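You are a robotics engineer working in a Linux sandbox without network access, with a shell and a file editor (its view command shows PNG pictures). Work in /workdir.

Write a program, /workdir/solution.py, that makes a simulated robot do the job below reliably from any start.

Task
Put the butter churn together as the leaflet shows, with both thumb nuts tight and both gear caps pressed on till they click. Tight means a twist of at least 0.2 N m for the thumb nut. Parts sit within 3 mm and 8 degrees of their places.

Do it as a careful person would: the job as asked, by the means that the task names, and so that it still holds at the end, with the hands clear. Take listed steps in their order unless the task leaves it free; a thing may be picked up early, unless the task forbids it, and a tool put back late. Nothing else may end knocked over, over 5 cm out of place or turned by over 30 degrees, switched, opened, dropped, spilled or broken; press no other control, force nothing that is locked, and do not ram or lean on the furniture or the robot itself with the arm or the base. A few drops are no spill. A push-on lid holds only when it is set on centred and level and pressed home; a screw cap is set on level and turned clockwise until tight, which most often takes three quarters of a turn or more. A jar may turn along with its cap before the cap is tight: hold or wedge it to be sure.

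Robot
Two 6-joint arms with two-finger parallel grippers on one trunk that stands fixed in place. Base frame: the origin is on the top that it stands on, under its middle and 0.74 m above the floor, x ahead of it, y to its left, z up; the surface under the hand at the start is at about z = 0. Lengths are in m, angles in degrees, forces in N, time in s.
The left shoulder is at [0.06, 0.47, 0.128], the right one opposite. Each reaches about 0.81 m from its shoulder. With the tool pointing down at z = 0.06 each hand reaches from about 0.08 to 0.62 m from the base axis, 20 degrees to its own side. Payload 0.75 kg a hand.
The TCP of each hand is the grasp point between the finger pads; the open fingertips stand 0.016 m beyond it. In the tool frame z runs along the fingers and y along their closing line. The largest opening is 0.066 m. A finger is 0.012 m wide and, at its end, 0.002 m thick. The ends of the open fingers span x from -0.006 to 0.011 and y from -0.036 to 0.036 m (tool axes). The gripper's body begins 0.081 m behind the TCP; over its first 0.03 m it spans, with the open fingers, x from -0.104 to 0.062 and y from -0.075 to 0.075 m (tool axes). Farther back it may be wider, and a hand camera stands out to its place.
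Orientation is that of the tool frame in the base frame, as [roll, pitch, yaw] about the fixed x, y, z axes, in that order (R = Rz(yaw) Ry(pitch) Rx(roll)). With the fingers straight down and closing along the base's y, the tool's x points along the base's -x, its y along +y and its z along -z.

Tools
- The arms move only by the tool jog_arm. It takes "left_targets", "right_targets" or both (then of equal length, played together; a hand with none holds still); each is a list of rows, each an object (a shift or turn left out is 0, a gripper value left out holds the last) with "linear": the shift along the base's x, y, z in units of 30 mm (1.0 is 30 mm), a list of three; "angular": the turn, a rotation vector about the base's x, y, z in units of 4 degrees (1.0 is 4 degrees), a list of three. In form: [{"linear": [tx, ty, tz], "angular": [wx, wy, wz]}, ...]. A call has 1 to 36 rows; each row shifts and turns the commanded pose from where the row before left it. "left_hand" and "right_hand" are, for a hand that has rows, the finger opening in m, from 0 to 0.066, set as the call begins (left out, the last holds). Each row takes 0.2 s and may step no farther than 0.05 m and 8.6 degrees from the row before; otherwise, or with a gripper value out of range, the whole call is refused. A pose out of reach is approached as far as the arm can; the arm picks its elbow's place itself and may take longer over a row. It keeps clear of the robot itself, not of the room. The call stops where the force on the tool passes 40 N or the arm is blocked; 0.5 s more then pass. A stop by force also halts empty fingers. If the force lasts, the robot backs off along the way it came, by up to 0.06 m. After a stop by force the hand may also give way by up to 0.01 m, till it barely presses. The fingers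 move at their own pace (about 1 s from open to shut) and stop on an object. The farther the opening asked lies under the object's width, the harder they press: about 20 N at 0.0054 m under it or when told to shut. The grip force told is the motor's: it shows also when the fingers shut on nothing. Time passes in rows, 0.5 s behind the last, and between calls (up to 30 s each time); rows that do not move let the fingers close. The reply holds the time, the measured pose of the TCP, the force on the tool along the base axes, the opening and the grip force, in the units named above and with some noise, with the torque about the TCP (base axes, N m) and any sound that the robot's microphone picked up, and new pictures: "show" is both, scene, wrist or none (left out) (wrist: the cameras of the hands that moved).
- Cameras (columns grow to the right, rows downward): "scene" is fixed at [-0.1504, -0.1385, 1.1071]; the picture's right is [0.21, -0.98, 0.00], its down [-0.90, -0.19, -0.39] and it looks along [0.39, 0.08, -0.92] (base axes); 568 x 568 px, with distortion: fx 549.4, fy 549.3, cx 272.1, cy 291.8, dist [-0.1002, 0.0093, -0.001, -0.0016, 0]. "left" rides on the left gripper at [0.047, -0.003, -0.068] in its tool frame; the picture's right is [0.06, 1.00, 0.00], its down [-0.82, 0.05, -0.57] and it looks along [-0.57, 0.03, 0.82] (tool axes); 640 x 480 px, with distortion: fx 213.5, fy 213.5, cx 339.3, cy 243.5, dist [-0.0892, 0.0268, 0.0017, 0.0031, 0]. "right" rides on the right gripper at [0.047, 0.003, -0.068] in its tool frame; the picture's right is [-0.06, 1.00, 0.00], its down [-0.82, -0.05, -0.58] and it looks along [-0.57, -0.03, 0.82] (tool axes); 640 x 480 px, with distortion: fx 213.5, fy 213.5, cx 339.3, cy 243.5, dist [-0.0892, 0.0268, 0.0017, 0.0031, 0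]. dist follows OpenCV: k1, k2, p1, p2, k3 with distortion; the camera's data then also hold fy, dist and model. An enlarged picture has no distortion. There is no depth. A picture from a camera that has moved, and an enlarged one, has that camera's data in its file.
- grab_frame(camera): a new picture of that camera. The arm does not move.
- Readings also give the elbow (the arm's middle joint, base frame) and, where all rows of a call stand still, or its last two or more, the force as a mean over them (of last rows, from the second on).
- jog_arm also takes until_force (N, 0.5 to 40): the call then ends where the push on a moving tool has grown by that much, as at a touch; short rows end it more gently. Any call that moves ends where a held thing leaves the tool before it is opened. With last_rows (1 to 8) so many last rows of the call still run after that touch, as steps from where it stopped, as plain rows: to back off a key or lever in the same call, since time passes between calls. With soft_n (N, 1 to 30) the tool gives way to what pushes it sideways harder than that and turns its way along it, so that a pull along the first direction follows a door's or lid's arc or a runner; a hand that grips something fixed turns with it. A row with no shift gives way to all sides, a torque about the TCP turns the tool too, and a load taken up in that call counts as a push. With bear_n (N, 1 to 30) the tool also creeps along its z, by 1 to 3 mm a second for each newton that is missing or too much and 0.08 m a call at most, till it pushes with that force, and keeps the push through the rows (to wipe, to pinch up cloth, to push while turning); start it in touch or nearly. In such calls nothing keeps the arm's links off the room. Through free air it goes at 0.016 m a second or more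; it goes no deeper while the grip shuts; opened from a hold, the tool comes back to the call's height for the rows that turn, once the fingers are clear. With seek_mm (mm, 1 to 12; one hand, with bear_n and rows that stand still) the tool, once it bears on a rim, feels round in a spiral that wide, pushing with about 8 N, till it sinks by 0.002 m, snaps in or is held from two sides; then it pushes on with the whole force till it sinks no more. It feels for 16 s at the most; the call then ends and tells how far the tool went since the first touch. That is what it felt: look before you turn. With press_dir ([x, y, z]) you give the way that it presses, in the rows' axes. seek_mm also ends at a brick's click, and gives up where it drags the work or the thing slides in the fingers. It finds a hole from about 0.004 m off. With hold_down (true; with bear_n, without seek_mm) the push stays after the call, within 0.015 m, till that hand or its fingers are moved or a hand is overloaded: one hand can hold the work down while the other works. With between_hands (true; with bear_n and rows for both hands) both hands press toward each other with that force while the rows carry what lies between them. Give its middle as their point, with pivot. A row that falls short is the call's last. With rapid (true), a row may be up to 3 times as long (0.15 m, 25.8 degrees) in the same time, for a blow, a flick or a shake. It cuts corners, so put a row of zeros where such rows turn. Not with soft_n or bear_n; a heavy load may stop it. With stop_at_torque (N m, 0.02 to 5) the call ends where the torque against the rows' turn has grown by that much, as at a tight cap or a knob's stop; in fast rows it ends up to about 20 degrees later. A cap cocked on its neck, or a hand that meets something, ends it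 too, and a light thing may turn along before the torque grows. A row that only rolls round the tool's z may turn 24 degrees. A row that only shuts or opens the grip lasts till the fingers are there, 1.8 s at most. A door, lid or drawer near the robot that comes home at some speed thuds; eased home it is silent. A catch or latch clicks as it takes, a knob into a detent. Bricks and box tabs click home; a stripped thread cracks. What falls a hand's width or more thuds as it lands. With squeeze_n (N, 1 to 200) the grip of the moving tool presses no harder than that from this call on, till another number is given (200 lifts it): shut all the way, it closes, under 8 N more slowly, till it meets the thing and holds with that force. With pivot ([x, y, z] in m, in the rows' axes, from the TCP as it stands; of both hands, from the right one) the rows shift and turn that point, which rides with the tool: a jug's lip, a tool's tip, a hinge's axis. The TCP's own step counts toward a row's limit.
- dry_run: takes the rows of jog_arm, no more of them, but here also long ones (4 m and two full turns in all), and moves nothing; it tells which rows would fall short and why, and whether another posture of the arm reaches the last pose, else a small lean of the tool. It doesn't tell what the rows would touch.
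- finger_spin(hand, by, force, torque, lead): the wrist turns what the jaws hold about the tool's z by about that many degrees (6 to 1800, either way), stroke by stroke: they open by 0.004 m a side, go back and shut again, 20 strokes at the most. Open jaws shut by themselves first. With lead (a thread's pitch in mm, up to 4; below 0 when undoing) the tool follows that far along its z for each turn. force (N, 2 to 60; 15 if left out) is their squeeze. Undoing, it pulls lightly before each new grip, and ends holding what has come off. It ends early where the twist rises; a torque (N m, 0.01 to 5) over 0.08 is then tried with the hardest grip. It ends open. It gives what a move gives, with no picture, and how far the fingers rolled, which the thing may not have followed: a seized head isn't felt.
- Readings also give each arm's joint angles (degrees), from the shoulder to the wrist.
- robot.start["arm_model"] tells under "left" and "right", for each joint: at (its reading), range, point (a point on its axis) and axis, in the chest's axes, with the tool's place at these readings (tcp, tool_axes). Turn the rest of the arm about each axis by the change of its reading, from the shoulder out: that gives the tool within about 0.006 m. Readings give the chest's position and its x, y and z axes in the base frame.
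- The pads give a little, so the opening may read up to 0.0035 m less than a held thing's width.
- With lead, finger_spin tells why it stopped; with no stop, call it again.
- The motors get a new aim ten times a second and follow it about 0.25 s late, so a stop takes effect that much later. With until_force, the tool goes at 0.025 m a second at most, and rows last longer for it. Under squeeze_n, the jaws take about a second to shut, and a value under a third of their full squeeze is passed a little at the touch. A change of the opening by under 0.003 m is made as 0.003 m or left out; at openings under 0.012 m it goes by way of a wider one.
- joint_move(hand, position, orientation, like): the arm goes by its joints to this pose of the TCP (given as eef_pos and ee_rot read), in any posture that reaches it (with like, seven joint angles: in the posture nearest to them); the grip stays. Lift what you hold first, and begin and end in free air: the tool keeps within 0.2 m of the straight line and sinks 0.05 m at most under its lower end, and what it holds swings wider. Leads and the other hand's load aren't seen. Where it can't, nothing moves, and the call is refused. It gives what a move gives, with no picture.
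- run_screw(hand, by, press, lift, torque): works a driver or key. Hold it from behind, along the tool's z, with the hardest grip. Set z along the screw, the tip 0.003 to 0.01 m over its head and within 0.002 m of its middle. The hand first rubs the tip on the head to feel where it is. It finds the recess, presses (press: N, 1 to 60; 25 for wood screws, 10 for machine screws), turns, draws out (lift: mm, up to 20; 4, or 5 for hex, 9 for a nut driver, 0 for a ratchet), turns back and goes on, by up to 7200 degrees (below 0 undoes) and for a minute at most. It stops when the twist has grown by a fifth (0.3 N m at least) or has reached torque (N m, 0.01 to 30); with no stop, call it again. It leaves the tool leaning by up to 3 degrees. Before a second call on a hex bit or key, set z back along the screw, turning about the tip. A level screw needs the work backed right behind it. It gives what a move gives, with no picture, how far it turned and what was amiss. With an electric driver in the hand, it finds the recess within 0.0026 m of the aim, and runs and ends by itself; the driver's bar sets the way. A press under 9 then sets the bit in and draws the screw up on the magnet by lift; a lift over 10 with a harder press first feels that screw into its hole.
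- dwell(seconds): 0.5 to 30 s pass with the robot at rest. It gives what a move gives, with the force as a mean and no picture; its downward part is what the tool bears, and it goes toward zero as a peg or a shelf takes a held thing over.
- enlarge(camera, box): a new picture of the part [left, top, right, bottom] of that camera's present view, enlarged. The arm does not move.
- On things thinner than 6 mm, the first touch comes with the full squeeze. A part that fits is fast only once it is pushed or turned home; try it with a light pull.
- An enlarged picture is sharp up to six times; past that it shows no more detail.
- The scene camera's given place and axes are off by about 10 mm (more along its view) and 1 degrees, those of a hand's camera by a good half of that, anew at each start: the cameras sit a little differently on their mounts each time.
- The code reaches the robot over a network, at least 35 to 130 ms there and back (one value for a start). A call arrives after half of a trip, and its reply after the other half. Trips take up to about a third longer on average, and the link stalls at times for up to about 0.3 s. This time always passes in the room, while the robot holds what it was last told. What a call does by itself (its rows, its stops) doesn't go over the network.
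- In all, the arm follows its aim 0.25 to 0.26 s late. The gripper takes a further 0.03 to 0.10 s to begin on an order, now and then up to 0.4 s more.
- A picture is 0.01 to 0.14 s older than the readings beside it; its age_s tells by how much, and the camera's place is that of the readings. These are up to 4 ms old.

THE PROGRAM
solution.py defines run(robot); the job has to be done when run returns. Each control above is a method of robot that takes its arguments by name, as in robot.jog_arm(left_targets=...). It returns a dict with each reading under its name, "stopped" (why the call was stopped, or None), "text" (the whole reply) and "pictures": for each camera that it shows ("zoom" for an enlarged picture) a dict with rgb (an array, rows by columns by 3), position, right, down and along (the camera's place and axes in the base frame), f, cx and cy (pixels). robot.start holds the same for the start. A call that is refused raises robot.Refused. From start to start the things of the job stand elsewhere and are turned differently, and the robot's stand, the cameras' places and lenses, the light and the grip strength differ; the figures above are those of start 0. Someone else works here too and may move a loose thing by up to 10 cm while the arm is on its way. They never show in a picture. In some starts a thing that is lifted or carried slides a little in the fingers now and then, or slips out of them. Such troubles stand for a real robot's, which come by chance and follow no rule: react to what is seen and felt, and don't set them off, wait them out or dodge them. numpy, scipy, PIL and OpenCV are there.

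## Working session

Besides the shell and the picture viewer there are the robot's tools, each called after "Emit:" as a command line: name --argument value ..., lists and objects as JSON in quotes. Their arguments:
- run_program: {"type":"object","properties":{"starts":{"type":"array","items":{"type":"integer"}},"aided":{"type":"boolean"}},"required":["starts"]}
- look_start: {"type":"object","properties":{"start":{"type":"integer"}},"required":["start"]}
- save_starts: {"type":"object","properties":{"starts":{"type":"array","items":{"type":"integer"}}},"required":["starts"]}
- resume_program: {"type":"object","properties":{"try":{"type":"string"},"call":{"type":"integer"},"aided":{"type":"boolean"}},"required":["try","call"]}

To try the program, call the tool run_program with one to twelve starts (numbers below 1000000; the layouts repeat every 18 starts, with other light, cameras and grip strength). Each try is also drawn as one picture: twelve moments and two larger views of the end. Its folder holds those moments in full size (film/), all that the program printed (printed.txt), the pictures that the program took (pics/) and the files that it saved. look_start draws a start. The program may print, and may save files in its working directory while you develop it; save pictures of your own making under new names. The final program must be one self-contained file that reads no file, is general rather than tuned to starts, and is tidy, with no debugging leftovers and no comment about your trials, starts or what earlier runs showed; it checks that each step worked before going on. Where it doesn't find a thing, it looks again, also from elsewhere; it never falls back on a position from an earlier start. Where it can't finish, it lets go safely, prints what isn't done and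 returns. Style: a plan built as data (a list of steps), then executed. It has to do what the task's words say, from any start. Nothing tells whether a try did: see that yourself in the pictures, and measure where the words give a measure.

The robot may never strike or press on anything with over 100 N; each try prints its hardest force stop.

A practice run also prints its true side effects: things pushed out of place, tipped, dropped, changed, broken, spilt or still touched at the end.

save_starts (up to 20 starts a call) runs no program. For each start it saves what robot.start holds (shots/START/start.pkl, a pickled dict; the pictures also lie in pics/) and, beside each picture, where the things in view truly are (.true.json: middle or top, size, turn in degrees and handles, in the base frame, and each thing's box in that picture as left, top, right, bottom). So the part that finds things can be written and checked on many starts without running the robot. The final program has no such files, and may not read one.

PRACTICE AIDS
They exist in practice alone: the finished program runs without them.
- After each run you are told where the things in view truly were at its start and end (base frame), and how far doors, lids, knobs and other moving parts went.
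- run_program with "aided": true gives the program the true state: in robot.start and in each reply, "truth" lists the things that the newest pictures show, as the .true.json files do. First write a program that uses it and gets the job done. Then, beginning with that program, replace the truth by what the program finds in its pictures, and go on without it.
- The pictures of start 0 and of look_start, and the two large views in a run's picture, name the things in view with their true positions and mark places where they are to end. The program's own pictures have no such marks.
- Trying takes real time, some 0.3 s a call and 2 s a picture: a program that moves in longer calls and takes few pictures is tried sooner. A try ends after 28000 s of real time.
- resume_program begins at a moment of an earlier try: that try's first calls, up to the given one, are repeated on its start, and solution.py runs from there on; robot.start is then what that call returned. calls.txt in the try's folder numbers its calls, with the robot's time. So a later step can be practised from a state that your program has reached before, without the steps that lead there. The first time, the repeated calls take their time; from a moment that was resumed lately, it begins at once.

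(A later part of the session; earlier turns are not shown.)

View /tmp/m.png

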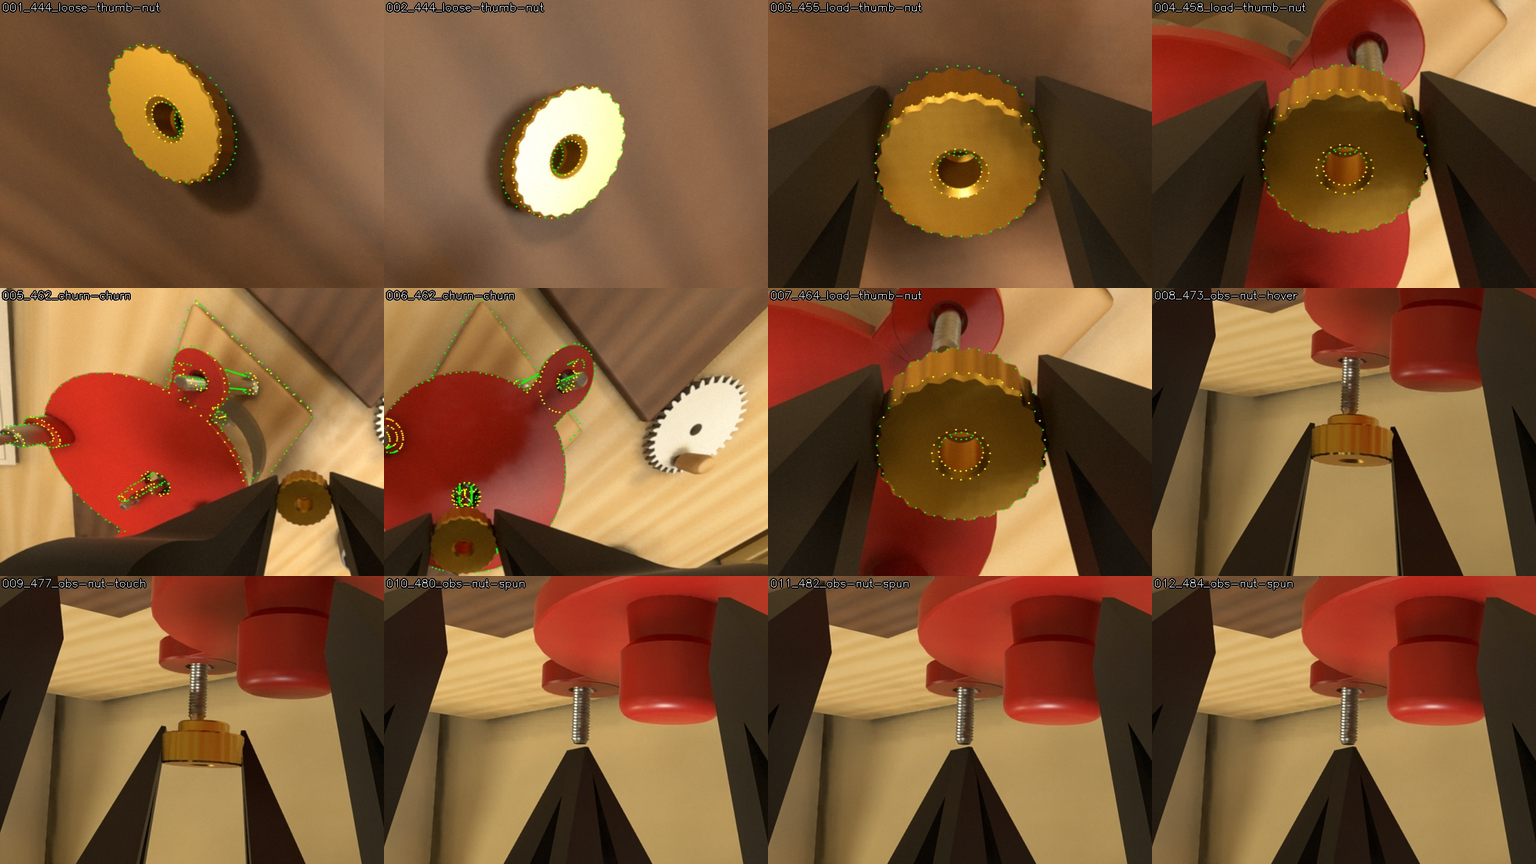

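```bash
cd /workdir && ls . src dev tools runs && wc -l src/* dev/* && cat src/00_head.py src/10_shape.py src/20_view.py
```

```text
.:
dev
pics
runs
shots
solution.py
src
start0
tools

dev:
base0.py
common.py
e1.py
e2.py
e3.py
e4.py
e5.py
harness.py
watch.py

runs:
002_start0
003_start0
004_start0
004_start1
004_start2
005_start0
005_start3
006_start0
007_start2
008_start0
008_start12
008_start8
009_start0
009_start1
009_start10
009_start12
009_start14
009_start2
009_start3
009_start4
009_start7
010_start12
010_start5
011_start12
011_start5
012_start12
013_start12
014_start12

src:
00_head.py
10_shape.py
20_view.py
30_parts.py
40_arm.py
50_calibrate.py
60_scene.py
70_measure.py
75_ways.py
80_hands.py
90_job.py

tools:
b1.py
build.py
bundle.py
fake.py
lib.py
models0.py
mont.py
plans.py
plot.py
raw.py
replay.py
   98 src/00_head.py
  183 src/10_shape.py
  211 src/20_view.py
  137 src/30_parts.py
  185 src/40_arm.py
  109 src/50_calibrate.py
  109 src/60_scene.py
   90 src/70_measure.py
  117 src/75_ways.py
   82 src/80_hands.py
   86 src/90_job.py
   58 dev/base0.py
   30 dev/common.py
   52 dev/e1.py
   56 dev/e2.py
   53 dev/e3.py
   19 dev/e4.py
   18 dev/e5.py
   51 dev/harness.py
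   25 dev/watch.py
 1769 total
"""Assembles the butter churn as its leaflet shows.

Lengths are in mm and poses are 4 x 4 matrices. Every part has an edge model that is fitted to
enlarged pictures of the hand cameras: where it lies, how it sits in the fingers and whether it
has gone home. The job itself is the list PLAN at the end of the file.
"""
from copy import copy
from dataclasses import dataclass, field
from functools import lru_cache
from itertools import combinations, islice, product

import cv2
import numpy as np
from scipy.spatial import ConvexHull
from scipy.spatial.transform import Rotation

cv2.setNumThreads(1)


class Setback(Exception):
    """Something did not go as planned, and the step has to be begun anew."""


# ---------------------------------------------------------------- poses

X, Y, Z = np.eye(3)


def unit(v):
    v = np.asarray(v, float)
    return v / np.maximum(np.linalg.norm(v, axis=-1, keepdims=True), 1e-12)


def rotation(vector):
    """The rotation matrix of a rotation vector in radians."""
    return cv2.Rodrigues(np.asarray(vector, float))[0]


def rotation_vector(matrix):
    return Rotation.from_matrix(matrix[:3, :3]).as_rotvec()


def pose(position=(0, 0, 0), axes=None):
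    result = np.eye(4)
    result[:3, 3] = position
    if axes is not None:
        result[:3, :3] = axes[:3, :3]
    return result


def shift(x=0.0, y=0.0, z=0.0):
    return pose((x, y, z))


def turn(axis, degrees):
    return pose(axes=rotation(unit(axis) * np.radians(degrees)))


def inverse(frame):
    return pose(-frame[:3, :3].T @ frame[:3, 3], frame[:3, :3].T)


def apply(frame, points):
    return np.asarray(points, float) @ frame[:3, :3].T + frame[:3, 3]


def moved(frame, step):
    """The frame after a step (shift, rotation vector) in its own axes."""
    return frame @ pose(step[:3], rotation(step[3:]))


def difference(frame, other):
    """The step in the frame's own axes that leads to the other frame."""
    relative = inverse(frame) @ other
    return np.r_[relative[:3, 3], rotation_vector(relative)]


def angle_between(a, b):
    return np.degrees(np.arccos(np.clip(unit(a) @ unit(b), -1, 1)))


def swing(a, b):
    """The smallest turn that takes direction a to direction b."""
    axis = np.cross(a, b)
    return turn(axis if np.linalg.norm(axis) > 1e-9 else X, angle_between(a, b))


def heading(frame):
    return np.degrees(np.arctan2(frame[1, 0] - frame[0, 1], frame[0, 0] + frame[1, 1]))


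def wrapped(degrees, period=360.0):
    return (degrees + period / 2) % period - period / 2


def polar(radius, degrees):
    angle = np.radians(degrees)
    return np.stack(np.broadcast_arrays(radius * np.cos(angle), radius * np.sin(angle)), -1)


# ---------------------------------------------------------------- edge models

class Shape:
    """A rigid thing: sample points on its edges, and the solids that may hide them.

    An edge sample holds the centre of its rounding, its tangent, the normals of its two faces,
    the radius of the rounding and a weight. A sample on a round flank has no face normals; the
    sign of its radius tells which of the two outlines it stands for.
    """

    def __init__(self, spacing):
        self.spacing = spacing
        self.edges = np.zeros((0, 14))
        self.tubes = []
        self.prisms = []

    def _add(self, points, tangents, first, second, radius, weight):
        points, tangents, first, second = np.broadcast_arrays(points, tangents, first, second)
        centres = points - radius * (first + second) / (1 + np.sum(first * second, 1))[:, None]
        rest = np.tile([radius, weight], (len(points), 1))
        if weight > 0:
            self.edges = np.vstack([self.edges, np.hstack([centres, tangents, first, second, rest])])

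    def _stations(self, length, least=1):
        count = max(least, int(round(length / self.spacing)))
        return (np.arange(count)[:, None] + 0.5) / count

    def turned(self, outer, inner=(), at=(0, 0), weight=1.0, solid=True):
        """A body of revolution from the bottom up: rows of radius, height[, rounding[, weight]]."""
        outer, inner = ([tuple(row) + (0.0, 1.0)[len(row) - 2:] for row in rows] for rows in (outer, inner))
        core = inner[::-1] or [(0, outer[-1][1], 0, 0), (0, outer[0][1], 0, 0)]
        profile = np.array(outer + core, float)
        sides = np.roll(profile[:, :2], -1, 0) - profile[:, :2]
        normals = unit(sides[:, ::-1] * [1, -1])
        centre = np.r_[at, 0.0]
        for i, (radius, height, rounding, share) in enumerate(profile):
            around = 360 * self._stations(2 * np.pi * radius, 16)[:, 0]
            out = np.c_[polar(1, around), 0 * around]
            first, second = (out * n[0] + Z * n[1] for n in (normals[i - 1], normals[i]))
            self._add(centre + radius * out + height * Z, np.cross(Z, out), first, second, rounding, share * weight)
        for (r0, z0, *_), (r1, z1, *_) in zip(outer, outer[1:]):
            if z1 - z0 > 2.5 and abs(r1 - r0) < 0.2 * (z1 - z0):
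                along = 0.1 + 0.8 * self._stations(z1 - z0, 2)
                for radius in (r0 + r1) / 2 * np.array([1, -1]):
                    self._add(centre + (z0 + along * (z1 - z0)) * Z, Z, 0 * Z, 0 * Z, radius, weight)
        levels = np.unique(profile[:, 1]) if solid else []
        for z0, z1 in zip(levels, levels[1:]):
            ends = [z0 + 1e-6, z1 - 1e-6]
            outside, bore = (np.interp(ends, *np.array(rows)[:, 1::-1].T) for rows in (outer, core[::-1]))
            self.tubes.append((*at, z0, z1, outside.min(), bore.max()))
        return self

    def prism(self, loops, z0, z1, rounding=0.0, weight=1.0, upright=True):
        """Outlines drawn up from z0 to z1: the outer one counter-clockwise, holes clockwise."""
        walls = []
        for loop in loops:
            start = np.c_[loop, np.zeros(len(loop))]
            sides = np.roll(start, -1, 0) - start
            normals = unit(np.cross(sides, Z))
            walls.append(np.c_[start[:, :2], sides[:, :2]])
            for i, (corner, side, normal) in enumerate(zip(start, sides, normals)):
                length = np.linalg.norm(side)
                along = corner + side * (0.5 + (self._stations(length) - 0.5) * (1 - 2 * rounding / length))
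                self._add(along + z1 * Z, unit(side), normal, Z, rounding, weight)
                self._add(along + z0 * Z, unit(side), normal, -Z, rounding, weight / 2)
                if upright and np.cross(normals[i - 1], normal)[2] > 0.5:
                    heights = z0 + (0.1 + 0.8 * self._stations(z1 - z0)) * (z1 - z0)
                    self._add(corner + heights * Z, Z, normals[i - 1], normal, rounding, weight)
        self.prisms.append((np.vstack(walls), z0, z1, rounding))
        return self

    def wire(self, corners):
        """A line of edges that always shows as an outline."""
        for start, end in zip(np.array(corners[:-1], float), np.array(corners[1:], float)):
            along = 0.05 + 0.9 * self._stations(np.linalg.norm(end - start))
            self._add(start + along * (end - start), unit(end - start), 0 * Z, 0 * Z, 1e-6, 1.0)
        return self

    def joined(self, other, place=np.eye(4), weight=1.0):
        """This shape together with another that stands upright at the given place."""
        both = Shape(self.spacing)
        edges = other.edges.copy()
        edges[:, :12] = (edges[:, :12].reshape(-1, 3) @ place[:3, :3].T).reshape(-1, 12)
        edges[:, :3] += place[:3, 3]
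        edges[:, 13] *= weight
        flat, (dx, dy, dz) = place[:2, :2], place[:3, 3]
        both.edges = np.vstack([self.edges, edges[edges[:, 13] > 0]])
        both.tubes = self.tubes + [(*(flat @ [x, y] + [dx, dy]), z0 + dz, z1 + dz, radius, bore)
                                   for x, y, z0, z1, radius, bore in other.tubes]
        both.prisms = self.prisms + [(np.c_[w[:, :2] @ flat.T + [dx, dy], w[:, 2:] @ flat.T], z0 + dz, z1 + dz, r)
                                     for w, z0, z1, r in other.prisms]
        return both

    def balls(self):
        """Points with radii that stand for the thing when it is an obstacle."""
        slim = self.edges[np.abs(self.edges[:, 12]) < 14]
        _, chosen = np.unique(np.round(slim[:, :3] / 3), axis=0, return_index=True)
        return np.c_[slim[chosen, :3], np.abs(slim[chosen, 12])]

    def hides(self, points, eye):
        """Which of the points lie behind or in a solid, seen from the eye (own frame)."""
        hidden = np.zeros(len(points), bool)
        rays = eye - points
        climb = np.where(np.abs(rays[:, 2]) < 1e-6, 1e-6, rays[:, 2])

        def within(z0, z1):
            ends = np.clip(np.sort((np.array([[z0], [z1]]) - points[:, 2]) / climb, 0), 0, 1)
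            which = np.flatnonzero((ends[1] > ends[0]) & ~hidden)
            first, last = (points[which, :2] + end[which, None] * rays[which, :2] for end in ends)
            return which, first, last - first

        for x, y, z0, z1, radius, bore in self.tubes:
            which, start, run = within(z0, z1)
            start = start - [x, y]
            share = np.clip(-np.sum(start * run, 1) / (np.sum(run * run, 1) + 1e-12), 0, 1)
            nearest = np.linalg.norm(start + share[:, None] * run, axis=1)
            farthest = np.maximum(np.linalg.norm(start, axis=1), np.linalg.norm(start + run, axis=1))
            hidden[which] = (nearest < radius) & (farthest > bore)
        for walls, z0, z1, _ in self.prisms:
            which, start, run = within(z0, z1)
            run = run + 1e-6
            dx, dy = walls[:, 0] - start[:, :1], walls[:, 1] - start[:, 1:]
            across = run[:, :1] * walls[:, 3] - run[:, 1:] * walls[:, 2] + 1e-15
            on_ray = (dx * walls[:, 3] - dy * walls[:, 2]) / across
            on_wall = (dx * run[:, 1:] - dy * run[:, :1]) / across
            crossing = (on_wall >= 0) & (on_wall < 1) & (on_ray > 0)
            hidden[which] = (crossing & (on_ray < 1)).any(1) | (crossing.sum(1) % 2 == 1)
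        return hidden

    def outline(self, eye):
        """The edges that show from the eye: points, tangents, outward normals, weights, and
        whether each is a silhouette."""
        centre, tangent, first, second = (self.edges[:, i:i + 3] for i in (0, 3, 6, 9))
        radius, weight = self.edges[:, 12:].T
        sight = unit(centre - eye)
        side = unit(np.cross(tangent, sight))
        middle = first + second
        flank = ~middle.any(1)
        facing = np.c_[np.sum(first * sight, 1), np.sum(second * sight, 1)] < 0
        contour = flank | (facing[:, 0] != facing[:, 1])
        side *= np.where(flank, np.sign(radius), np.sign(np.sum(side * middle, 1)))[:, None]
        outward = np.where(contour[:, None], side, unit(middle))
        points = centre + np.abs(radius)[:, None] * outward
        weight = weight * np.where(contour, 1.0, np.where(radius > 0.45, 0.15, 0.6))
        shown = np.flatnonzero((flank | facing.any(1)) & (np.abs(np.sum(tangent * sight, 1)) < 0.98))
        clear = points + outward * np.where(flank, 0.2, 0.2 + 0.45 * radius)[:, None]
        shown = shown[~self.hides(clear[shown], eye)]
        return points[shown], tangent[shown], outward[shown], weight[shown], contour[shown]


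def rectangle(length, width):
    return np.array([[1, -1], [1, 1], [-1, 1], [-1, -1]]) * [length / 2, width / 2]


def toothed(count, tooth):
    """The outline of a gear; a half tooth is given from the root up as radius and half width."""
    radius, half = np.array(tooth, float).T
    spread = np.degrees(np.arcsin(half / radius))
    angles = np.arange(count)[:, None] * 360 / count + np.r_[-spread, spread[::-1]]
    return polar(np.r_[radius, radius[::-1]], angles).reshape(-1, 2)


class Hull:
    """The convex solid round some points."""

    def __init__(self, corners):
        self.corners = np.array(list(corners), float)
        self.planes = np.unique(ConvexHull(self.corners).equations.round(6), axis=0)

    def depths(self, points):
        return points @ self.planes[:, :3].T + self.planes[:, 3]

    def distance(self, points):
        return self.depths(points).max(1)

    def hides(self, points, eye):
        here, there = self.depths(points) - 0.4, self.depths(eye) - 0.4
        crossing = here / (here - there + 1e-12)
        enters = np.where(here > 0, np.where(there > 0, 2, crossing), 0).max(1)
        leaves = np.where(there > 0, np.where(here > 0, -1, crossing), 1).min(1)
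        return enters < leaves


# ---------------------------------------------------------------- pictures and fitting

class View:
    """One picture with its lens; `frame` is the camera's pose."""

    def __init__(self, picture, frame=None):
        self.rgb = picture["rgb"]
        self.height, self.width = self.rgb.shape[:2]
        self.focal = np.array([picture["f"], picture.get("fy", picture["f"])])
        self.centre = np.array([picture["cx"], picture["cy"]])
        self.distortion = np.array(picture.get("dist", np.zeros(5)), float)
        axes = np.c_[picture["right"], picture["down"], picture["along"]]
        self.frame = frame if frame is not None else pose(
            np.array(picture["position"]) * 1000, Rotation.from_matrix(axes).as_matrix())
        self.free = np.ones((self.height, self.width), np.uint8)
        self.screens = []
        self.blurs = {}

    def showing(self, image):
        """The same view with another image."""
        other = copy(self)
        other.rgb, other.blurs = image, {}
        return other

    def cover(self, hulls, frame):
        """Marks what those solids hide."""
        for hull in hulls:
            corners = apply(frame, hull.corners)
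            points = (corners[:, None] + np.linspace(0, 1, 12)[:, None, None, None] * (corners - corners[:, None])).reshape(-1, 3)
            pixels = self.project(points[unit(points - self.eye) @ self.frame[:3, 2] > 0.35])
            outline = cv2.convexHull(np.clip(pixels, -3000, 3000).astype(np.int32))
            cv2.fillConvexPoly(self.free, outline, 0)
            cv2.polylines(self.free, [outline], True, 0, 5)

    @property
    def eye(self):
        return self.frame[:3, 3]

    def blurred(self, sigma):
        if sigma not in self.blurs:
            self.blurs[sigma] = cv2.GaussianBlur(self.rgb.astype(np.float32), (0, 0), sigma)
        return self.blurs[sigma]

    def project(self, points):
        local = (np.asarray(points, float) - self.eye) @ self.frame[:3, :3]
        x, y = np.moveaxis(local[..., :2] / np.maximum(local[..., 2:], 1e-3), -1, 0)
        if self.distortion.any():
            k1, k2, p1, p2, k3 = self.distortion
            square = np.minimum(x * x + y * y, 8.0)
            gain = 1 + square * (k1 + square * (k2 + square * k3))
            x, y = (x * gain + 2 * p1 * x * y + p2 * (square + 2 * x * x),
                    y * gain + 2 * p2 * x * y + p1 * (square + 2 * y * y))
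        return np.stack([x, y], -1) * self.focal + self.centre

    def rays(self, pixels):
        flat = ((np.asarray(pixels, float) - self.centre) / self.focal).reshape(-1, 1, 2)
        if self.distortion.any():
            flat = cv2.undistortPointsIter(flat, np.eye(3), self.distortion, None, None, (3, 30, 1e-7))
        return unit(np.c_[flat[:, 0], np.ones(len(flat))]) @ self.frame[:3, :3].T

    def on_level(self, pixel, height):
        ray = self.rays(pixel)[0]
        return self.eye + ray * (height - self.eye[2]) / ray[2]

    def shows(self, points):
        pixels = self.project(points).round()
        inside = np.all((pixels > 3) & (pixels < np.array([self.width, self.height]) - 4), -1)
        inside &= unit(points - self.eye) @ self.frame[:3, 2] > 0.4
        columns, rows = (pixels * inside[:, None]).astype(int).T
        return inside & (self.free[rows, columns] > 0)

    def colours(self, pixels, sigma=1.0):
        grid = np.asarray(pixels, np.float32)
        found = cv2.remap(self.blurred(sigma), grid.reshape(len(grid), -1, 2), None, cv2.INTER_LINEAR,
                          borderMode=cv2.BORDER_REPLICATE)
        return found.reshape(grid.shape[:-1] + (3,))

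    def scale(self, point):
        """Pixels for each mm at that point."""
        ray = unit(point - self.eye)
        return np.linalg.norm(self.project(point + unit(np.cross(ray, self.frame[:3, 1]))) - self.project(point))


class Trace:
    """The model's edges in one view, and the picture's edges that lie beside them."""

    def __init__(self, view, shape, place, screens=(), limit=500):
        self.view = view
        points, tangents, outward, weight, contour = shape.outline(apply(inverse(place), view.eye))
        world = apply(place, points)
        keep = np.flatnonzero(view.shows(world))
        for screen, frame in (*view.screens, *screens):
            back = inverse(frame)
            keep = keep[~screen.hides(apply(back, world[keep]), apply(back, view.eye))]
        if len(keep) > limit:
            keep = keep[np.linspace(0, len(keep) - 1, limit).astype(int)]
        self.points, self.weight, self.contour = points[keep], weight[keep], contour[keep]
        self.pixels = view.project(world[keep])
        self.along = unit(view.project(apply(place, self.points + 0.1 * tangents[keep])) - self.pixels)
        self.normals = self.along[:, ::-1] * [1, -1]
        out = view.project(apply(place, self.points + 0.1 * outward[keep])) - self.pixels
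        self.normals *= np.where(np.sum(out * self.normals, 1) < 0, -1, 1)[:, None]
        self.offsets = self.strength = None

    def search(self, reach):
        """Finds the steps in colour across each edge, up to `reach` pixels to both sides."""
        pitch = max(1, int(reach / 7))
        stations = np.arange(-int(reach / pitch) - 2, int(reach / pitch) + 3) * pitch
        line = self.pixels[:, None] + stations[:, None] * self.normals[:, None]
        sigma = 0.8 * min(pitch, 3)
        profile = sum(self.view.colours(line + k * pitch * self.along[:, None], sigma) for k in (-1.5, 0, 1.5)) / 3
        slope = np.linalg.norm(profile[:, 2:] - profile[:, :-2], axis=2)
        before, here, after = slope[:, :-2], slope[:, 1:-1], slope[:, 2:]
        peak = (here > before) & (here >= after)
        self.offsets = stations[2:-2] + pitch * peak * (after - before) / (2 * (2 * here - before - after) + 1e-6)
        contrast = here / (np.linalg.norm(profile[:, 2:-2], axis=2) + 40)
        self.strength = peak * contrast ** 2 / (contrast ** 2 + 0.05 ** 2) * (0.75 + 0.25 * np.minimum(contrast / 0.3, 1))
        return self

    def pulls(self, place, width):
        """For each sample: how far the picture's edge lies off it, and how surely."""
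        drift = np.sum((self.view.project(apply(place, self.points)) - self.pixels) * self.normals, 1)
        gaps = self.offsets - drift[:, None]
        votes = self.strength * np.exp(-0.5 * (gaps / width) ** 2)
        total = votes.sum(1)
        return np.sum(votes * gaps, 1) / (total + 1e-9), total / (total + 0.15), votes.max(1)

    def jacobian(self, place):
        base = self.view.project(apply(place, self.points))
        slopes = np.stack([np.sum((self.view.project(apply(place, self.points + 0.01 * axis)) - base)
                                  * self.normals, 1) * 100 for axis in (X, Y, Z)], 1)
        return np.c_[slopes, np.cross(self.points, slopes)]


@dataclass
class Fit:
    place: np.ndarray
    score: float
    count: float
    information: np.ndarray


def firmness(across, along, tilt, spin):
    """The information matrix of a guess that is good to so many mm and degrees (own axes)."""
    return np.diag(np.r_[across, across, along, np.radians([tilt, tilt, spin])] ** -2.0)


def fit(views, shape, place, prior, reaches=(14, 7, 4, 3), screens=(), anchor=None):
    """Moves the shape till its edges lie on those of the pictures."""
    anchor = place if anchor is None else anchor
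    score, count, information = 0.0, 0.0, np.zeros((6, 6))
    for reach in reaches:
        traces = [Trace(view, shape, place, screens) for view in views]
        traces = [trace.search(reach) for trace in traces if len(trace.points)]
        if not traces:
            return Fit(place, 0.0, 0.0, np.zeros((6, 6)))
        slopes = np.vstack([trace.jacobian(place) for trace in traces])
        weight = np.concatenate([trace.weight for trace in traces])
        for width in reach * np.array([0.5, 0.45, 0.4, 0.35, 0.3]):
            gaps, trust, best = np.hstack([trace.pulls(place, width) for trace in traces])
            weighted = slopes.T * weight * trust / (4 * width ** 2)
            information = weighted @ slopes
            step = np.linalg.solve(information + prior, weighted @ gaps + prior @ difference(place, anchor))
            place = moved(place, step)
        count = weight.sum()
        score = weight @ best / count
    return Fit(place, score, count, information)


def slide(view, shape, place, reach, screens=(), keep=1):
    """Tries the shape at all shifts across the line of sight, up to `reach` mm; gives the best
    places, each with its score."""
    trace = Trace(view, shape, place, screens, limit=160)
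    if len(trace.points) < 8:
        return []
    middle = apply(place, trace.points.mean(0))
    scale = view.scale(middle)
    pitch = int(np.clip(round(np.ptp(trace.pixels, axis=0).max() / 60), 1, 4))
    span = int(min(reach * scale, 250) / pitch) + 1
    layers = edge_layers(view, pitch, span)
    total = np.zeros((2 * span + 1, 2 * span + 1), np.float32)
    kinds = np.round(np.arctan2(trace.normals[:, 1], trace.normals[:, 0]) / np.pi * len(layers)).astype(int)
    for (u, v), kind, weight in zip(np.round(trace.pixels / pitch).astype(int), kinds, trace.weight):
        total += weight * layers[kind % len(layers)][v:v + 2 * span + 1, u:u + 2 * span + 1]
    total /= trace.weight.sum()
    rows, columns = np.nonzero(total == cv2.dilate(total, np.ones((7, 7))))
    found = []
    for i in np.argsort(-total[rows, columns])[:keep]:
        ray = view.rays(view.project(middle) + (np.array([columns[i], rows[i]]) - span) * pitch)[0]
        offset = view.eye + ray * np.linalg.norm(middle - view.eye) - middle
        found.append((float(total[rows[i], columns[i]]), pose(offset) @ place))
    return found


def edge_layers(view, pitch, border):
    """For eight directions: how clearly the thinned picture has an edge across it nearby."""
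    if ("layers", pitch) not in view.blurs:
        image = view.blurred(0.8 * pitch)[::pitch, ::pitch]
        level = np.linalg.norm(image, axis=2) + 40
        du, dv = (cv2.Sobel(image, cv2.CV_32F, *order, scale=0.25) for order in ((1, 0), (0, 1)))
        uu, vv, uv = (np.sum(a * b, 2) / level ** 2 for a, b in ((du, du), (dv, dv), (du, dv)))
        power = uu + vv
        clarity = power / (power + 0.06 ** 2)
        layers = []
        for c, s in polar(1, np.arange(8) * 22.5).astype(np.float32):
            layer = clarity * ((c * c * uu + 2 * c * s * uv + s * s * vv) / (power + 1e-9)) ** 4
            layers.append(cv2.GaussianBlur(layer, (0, 0), 0.8) - 0.5 * cv2.blur(layer, (15, 15)))
        view.blurs["layers", pitch] = layers
    return [np.pad(layer, border + 1)[1:, 1:] for layer in view.blurs["layers", pitch]]
```

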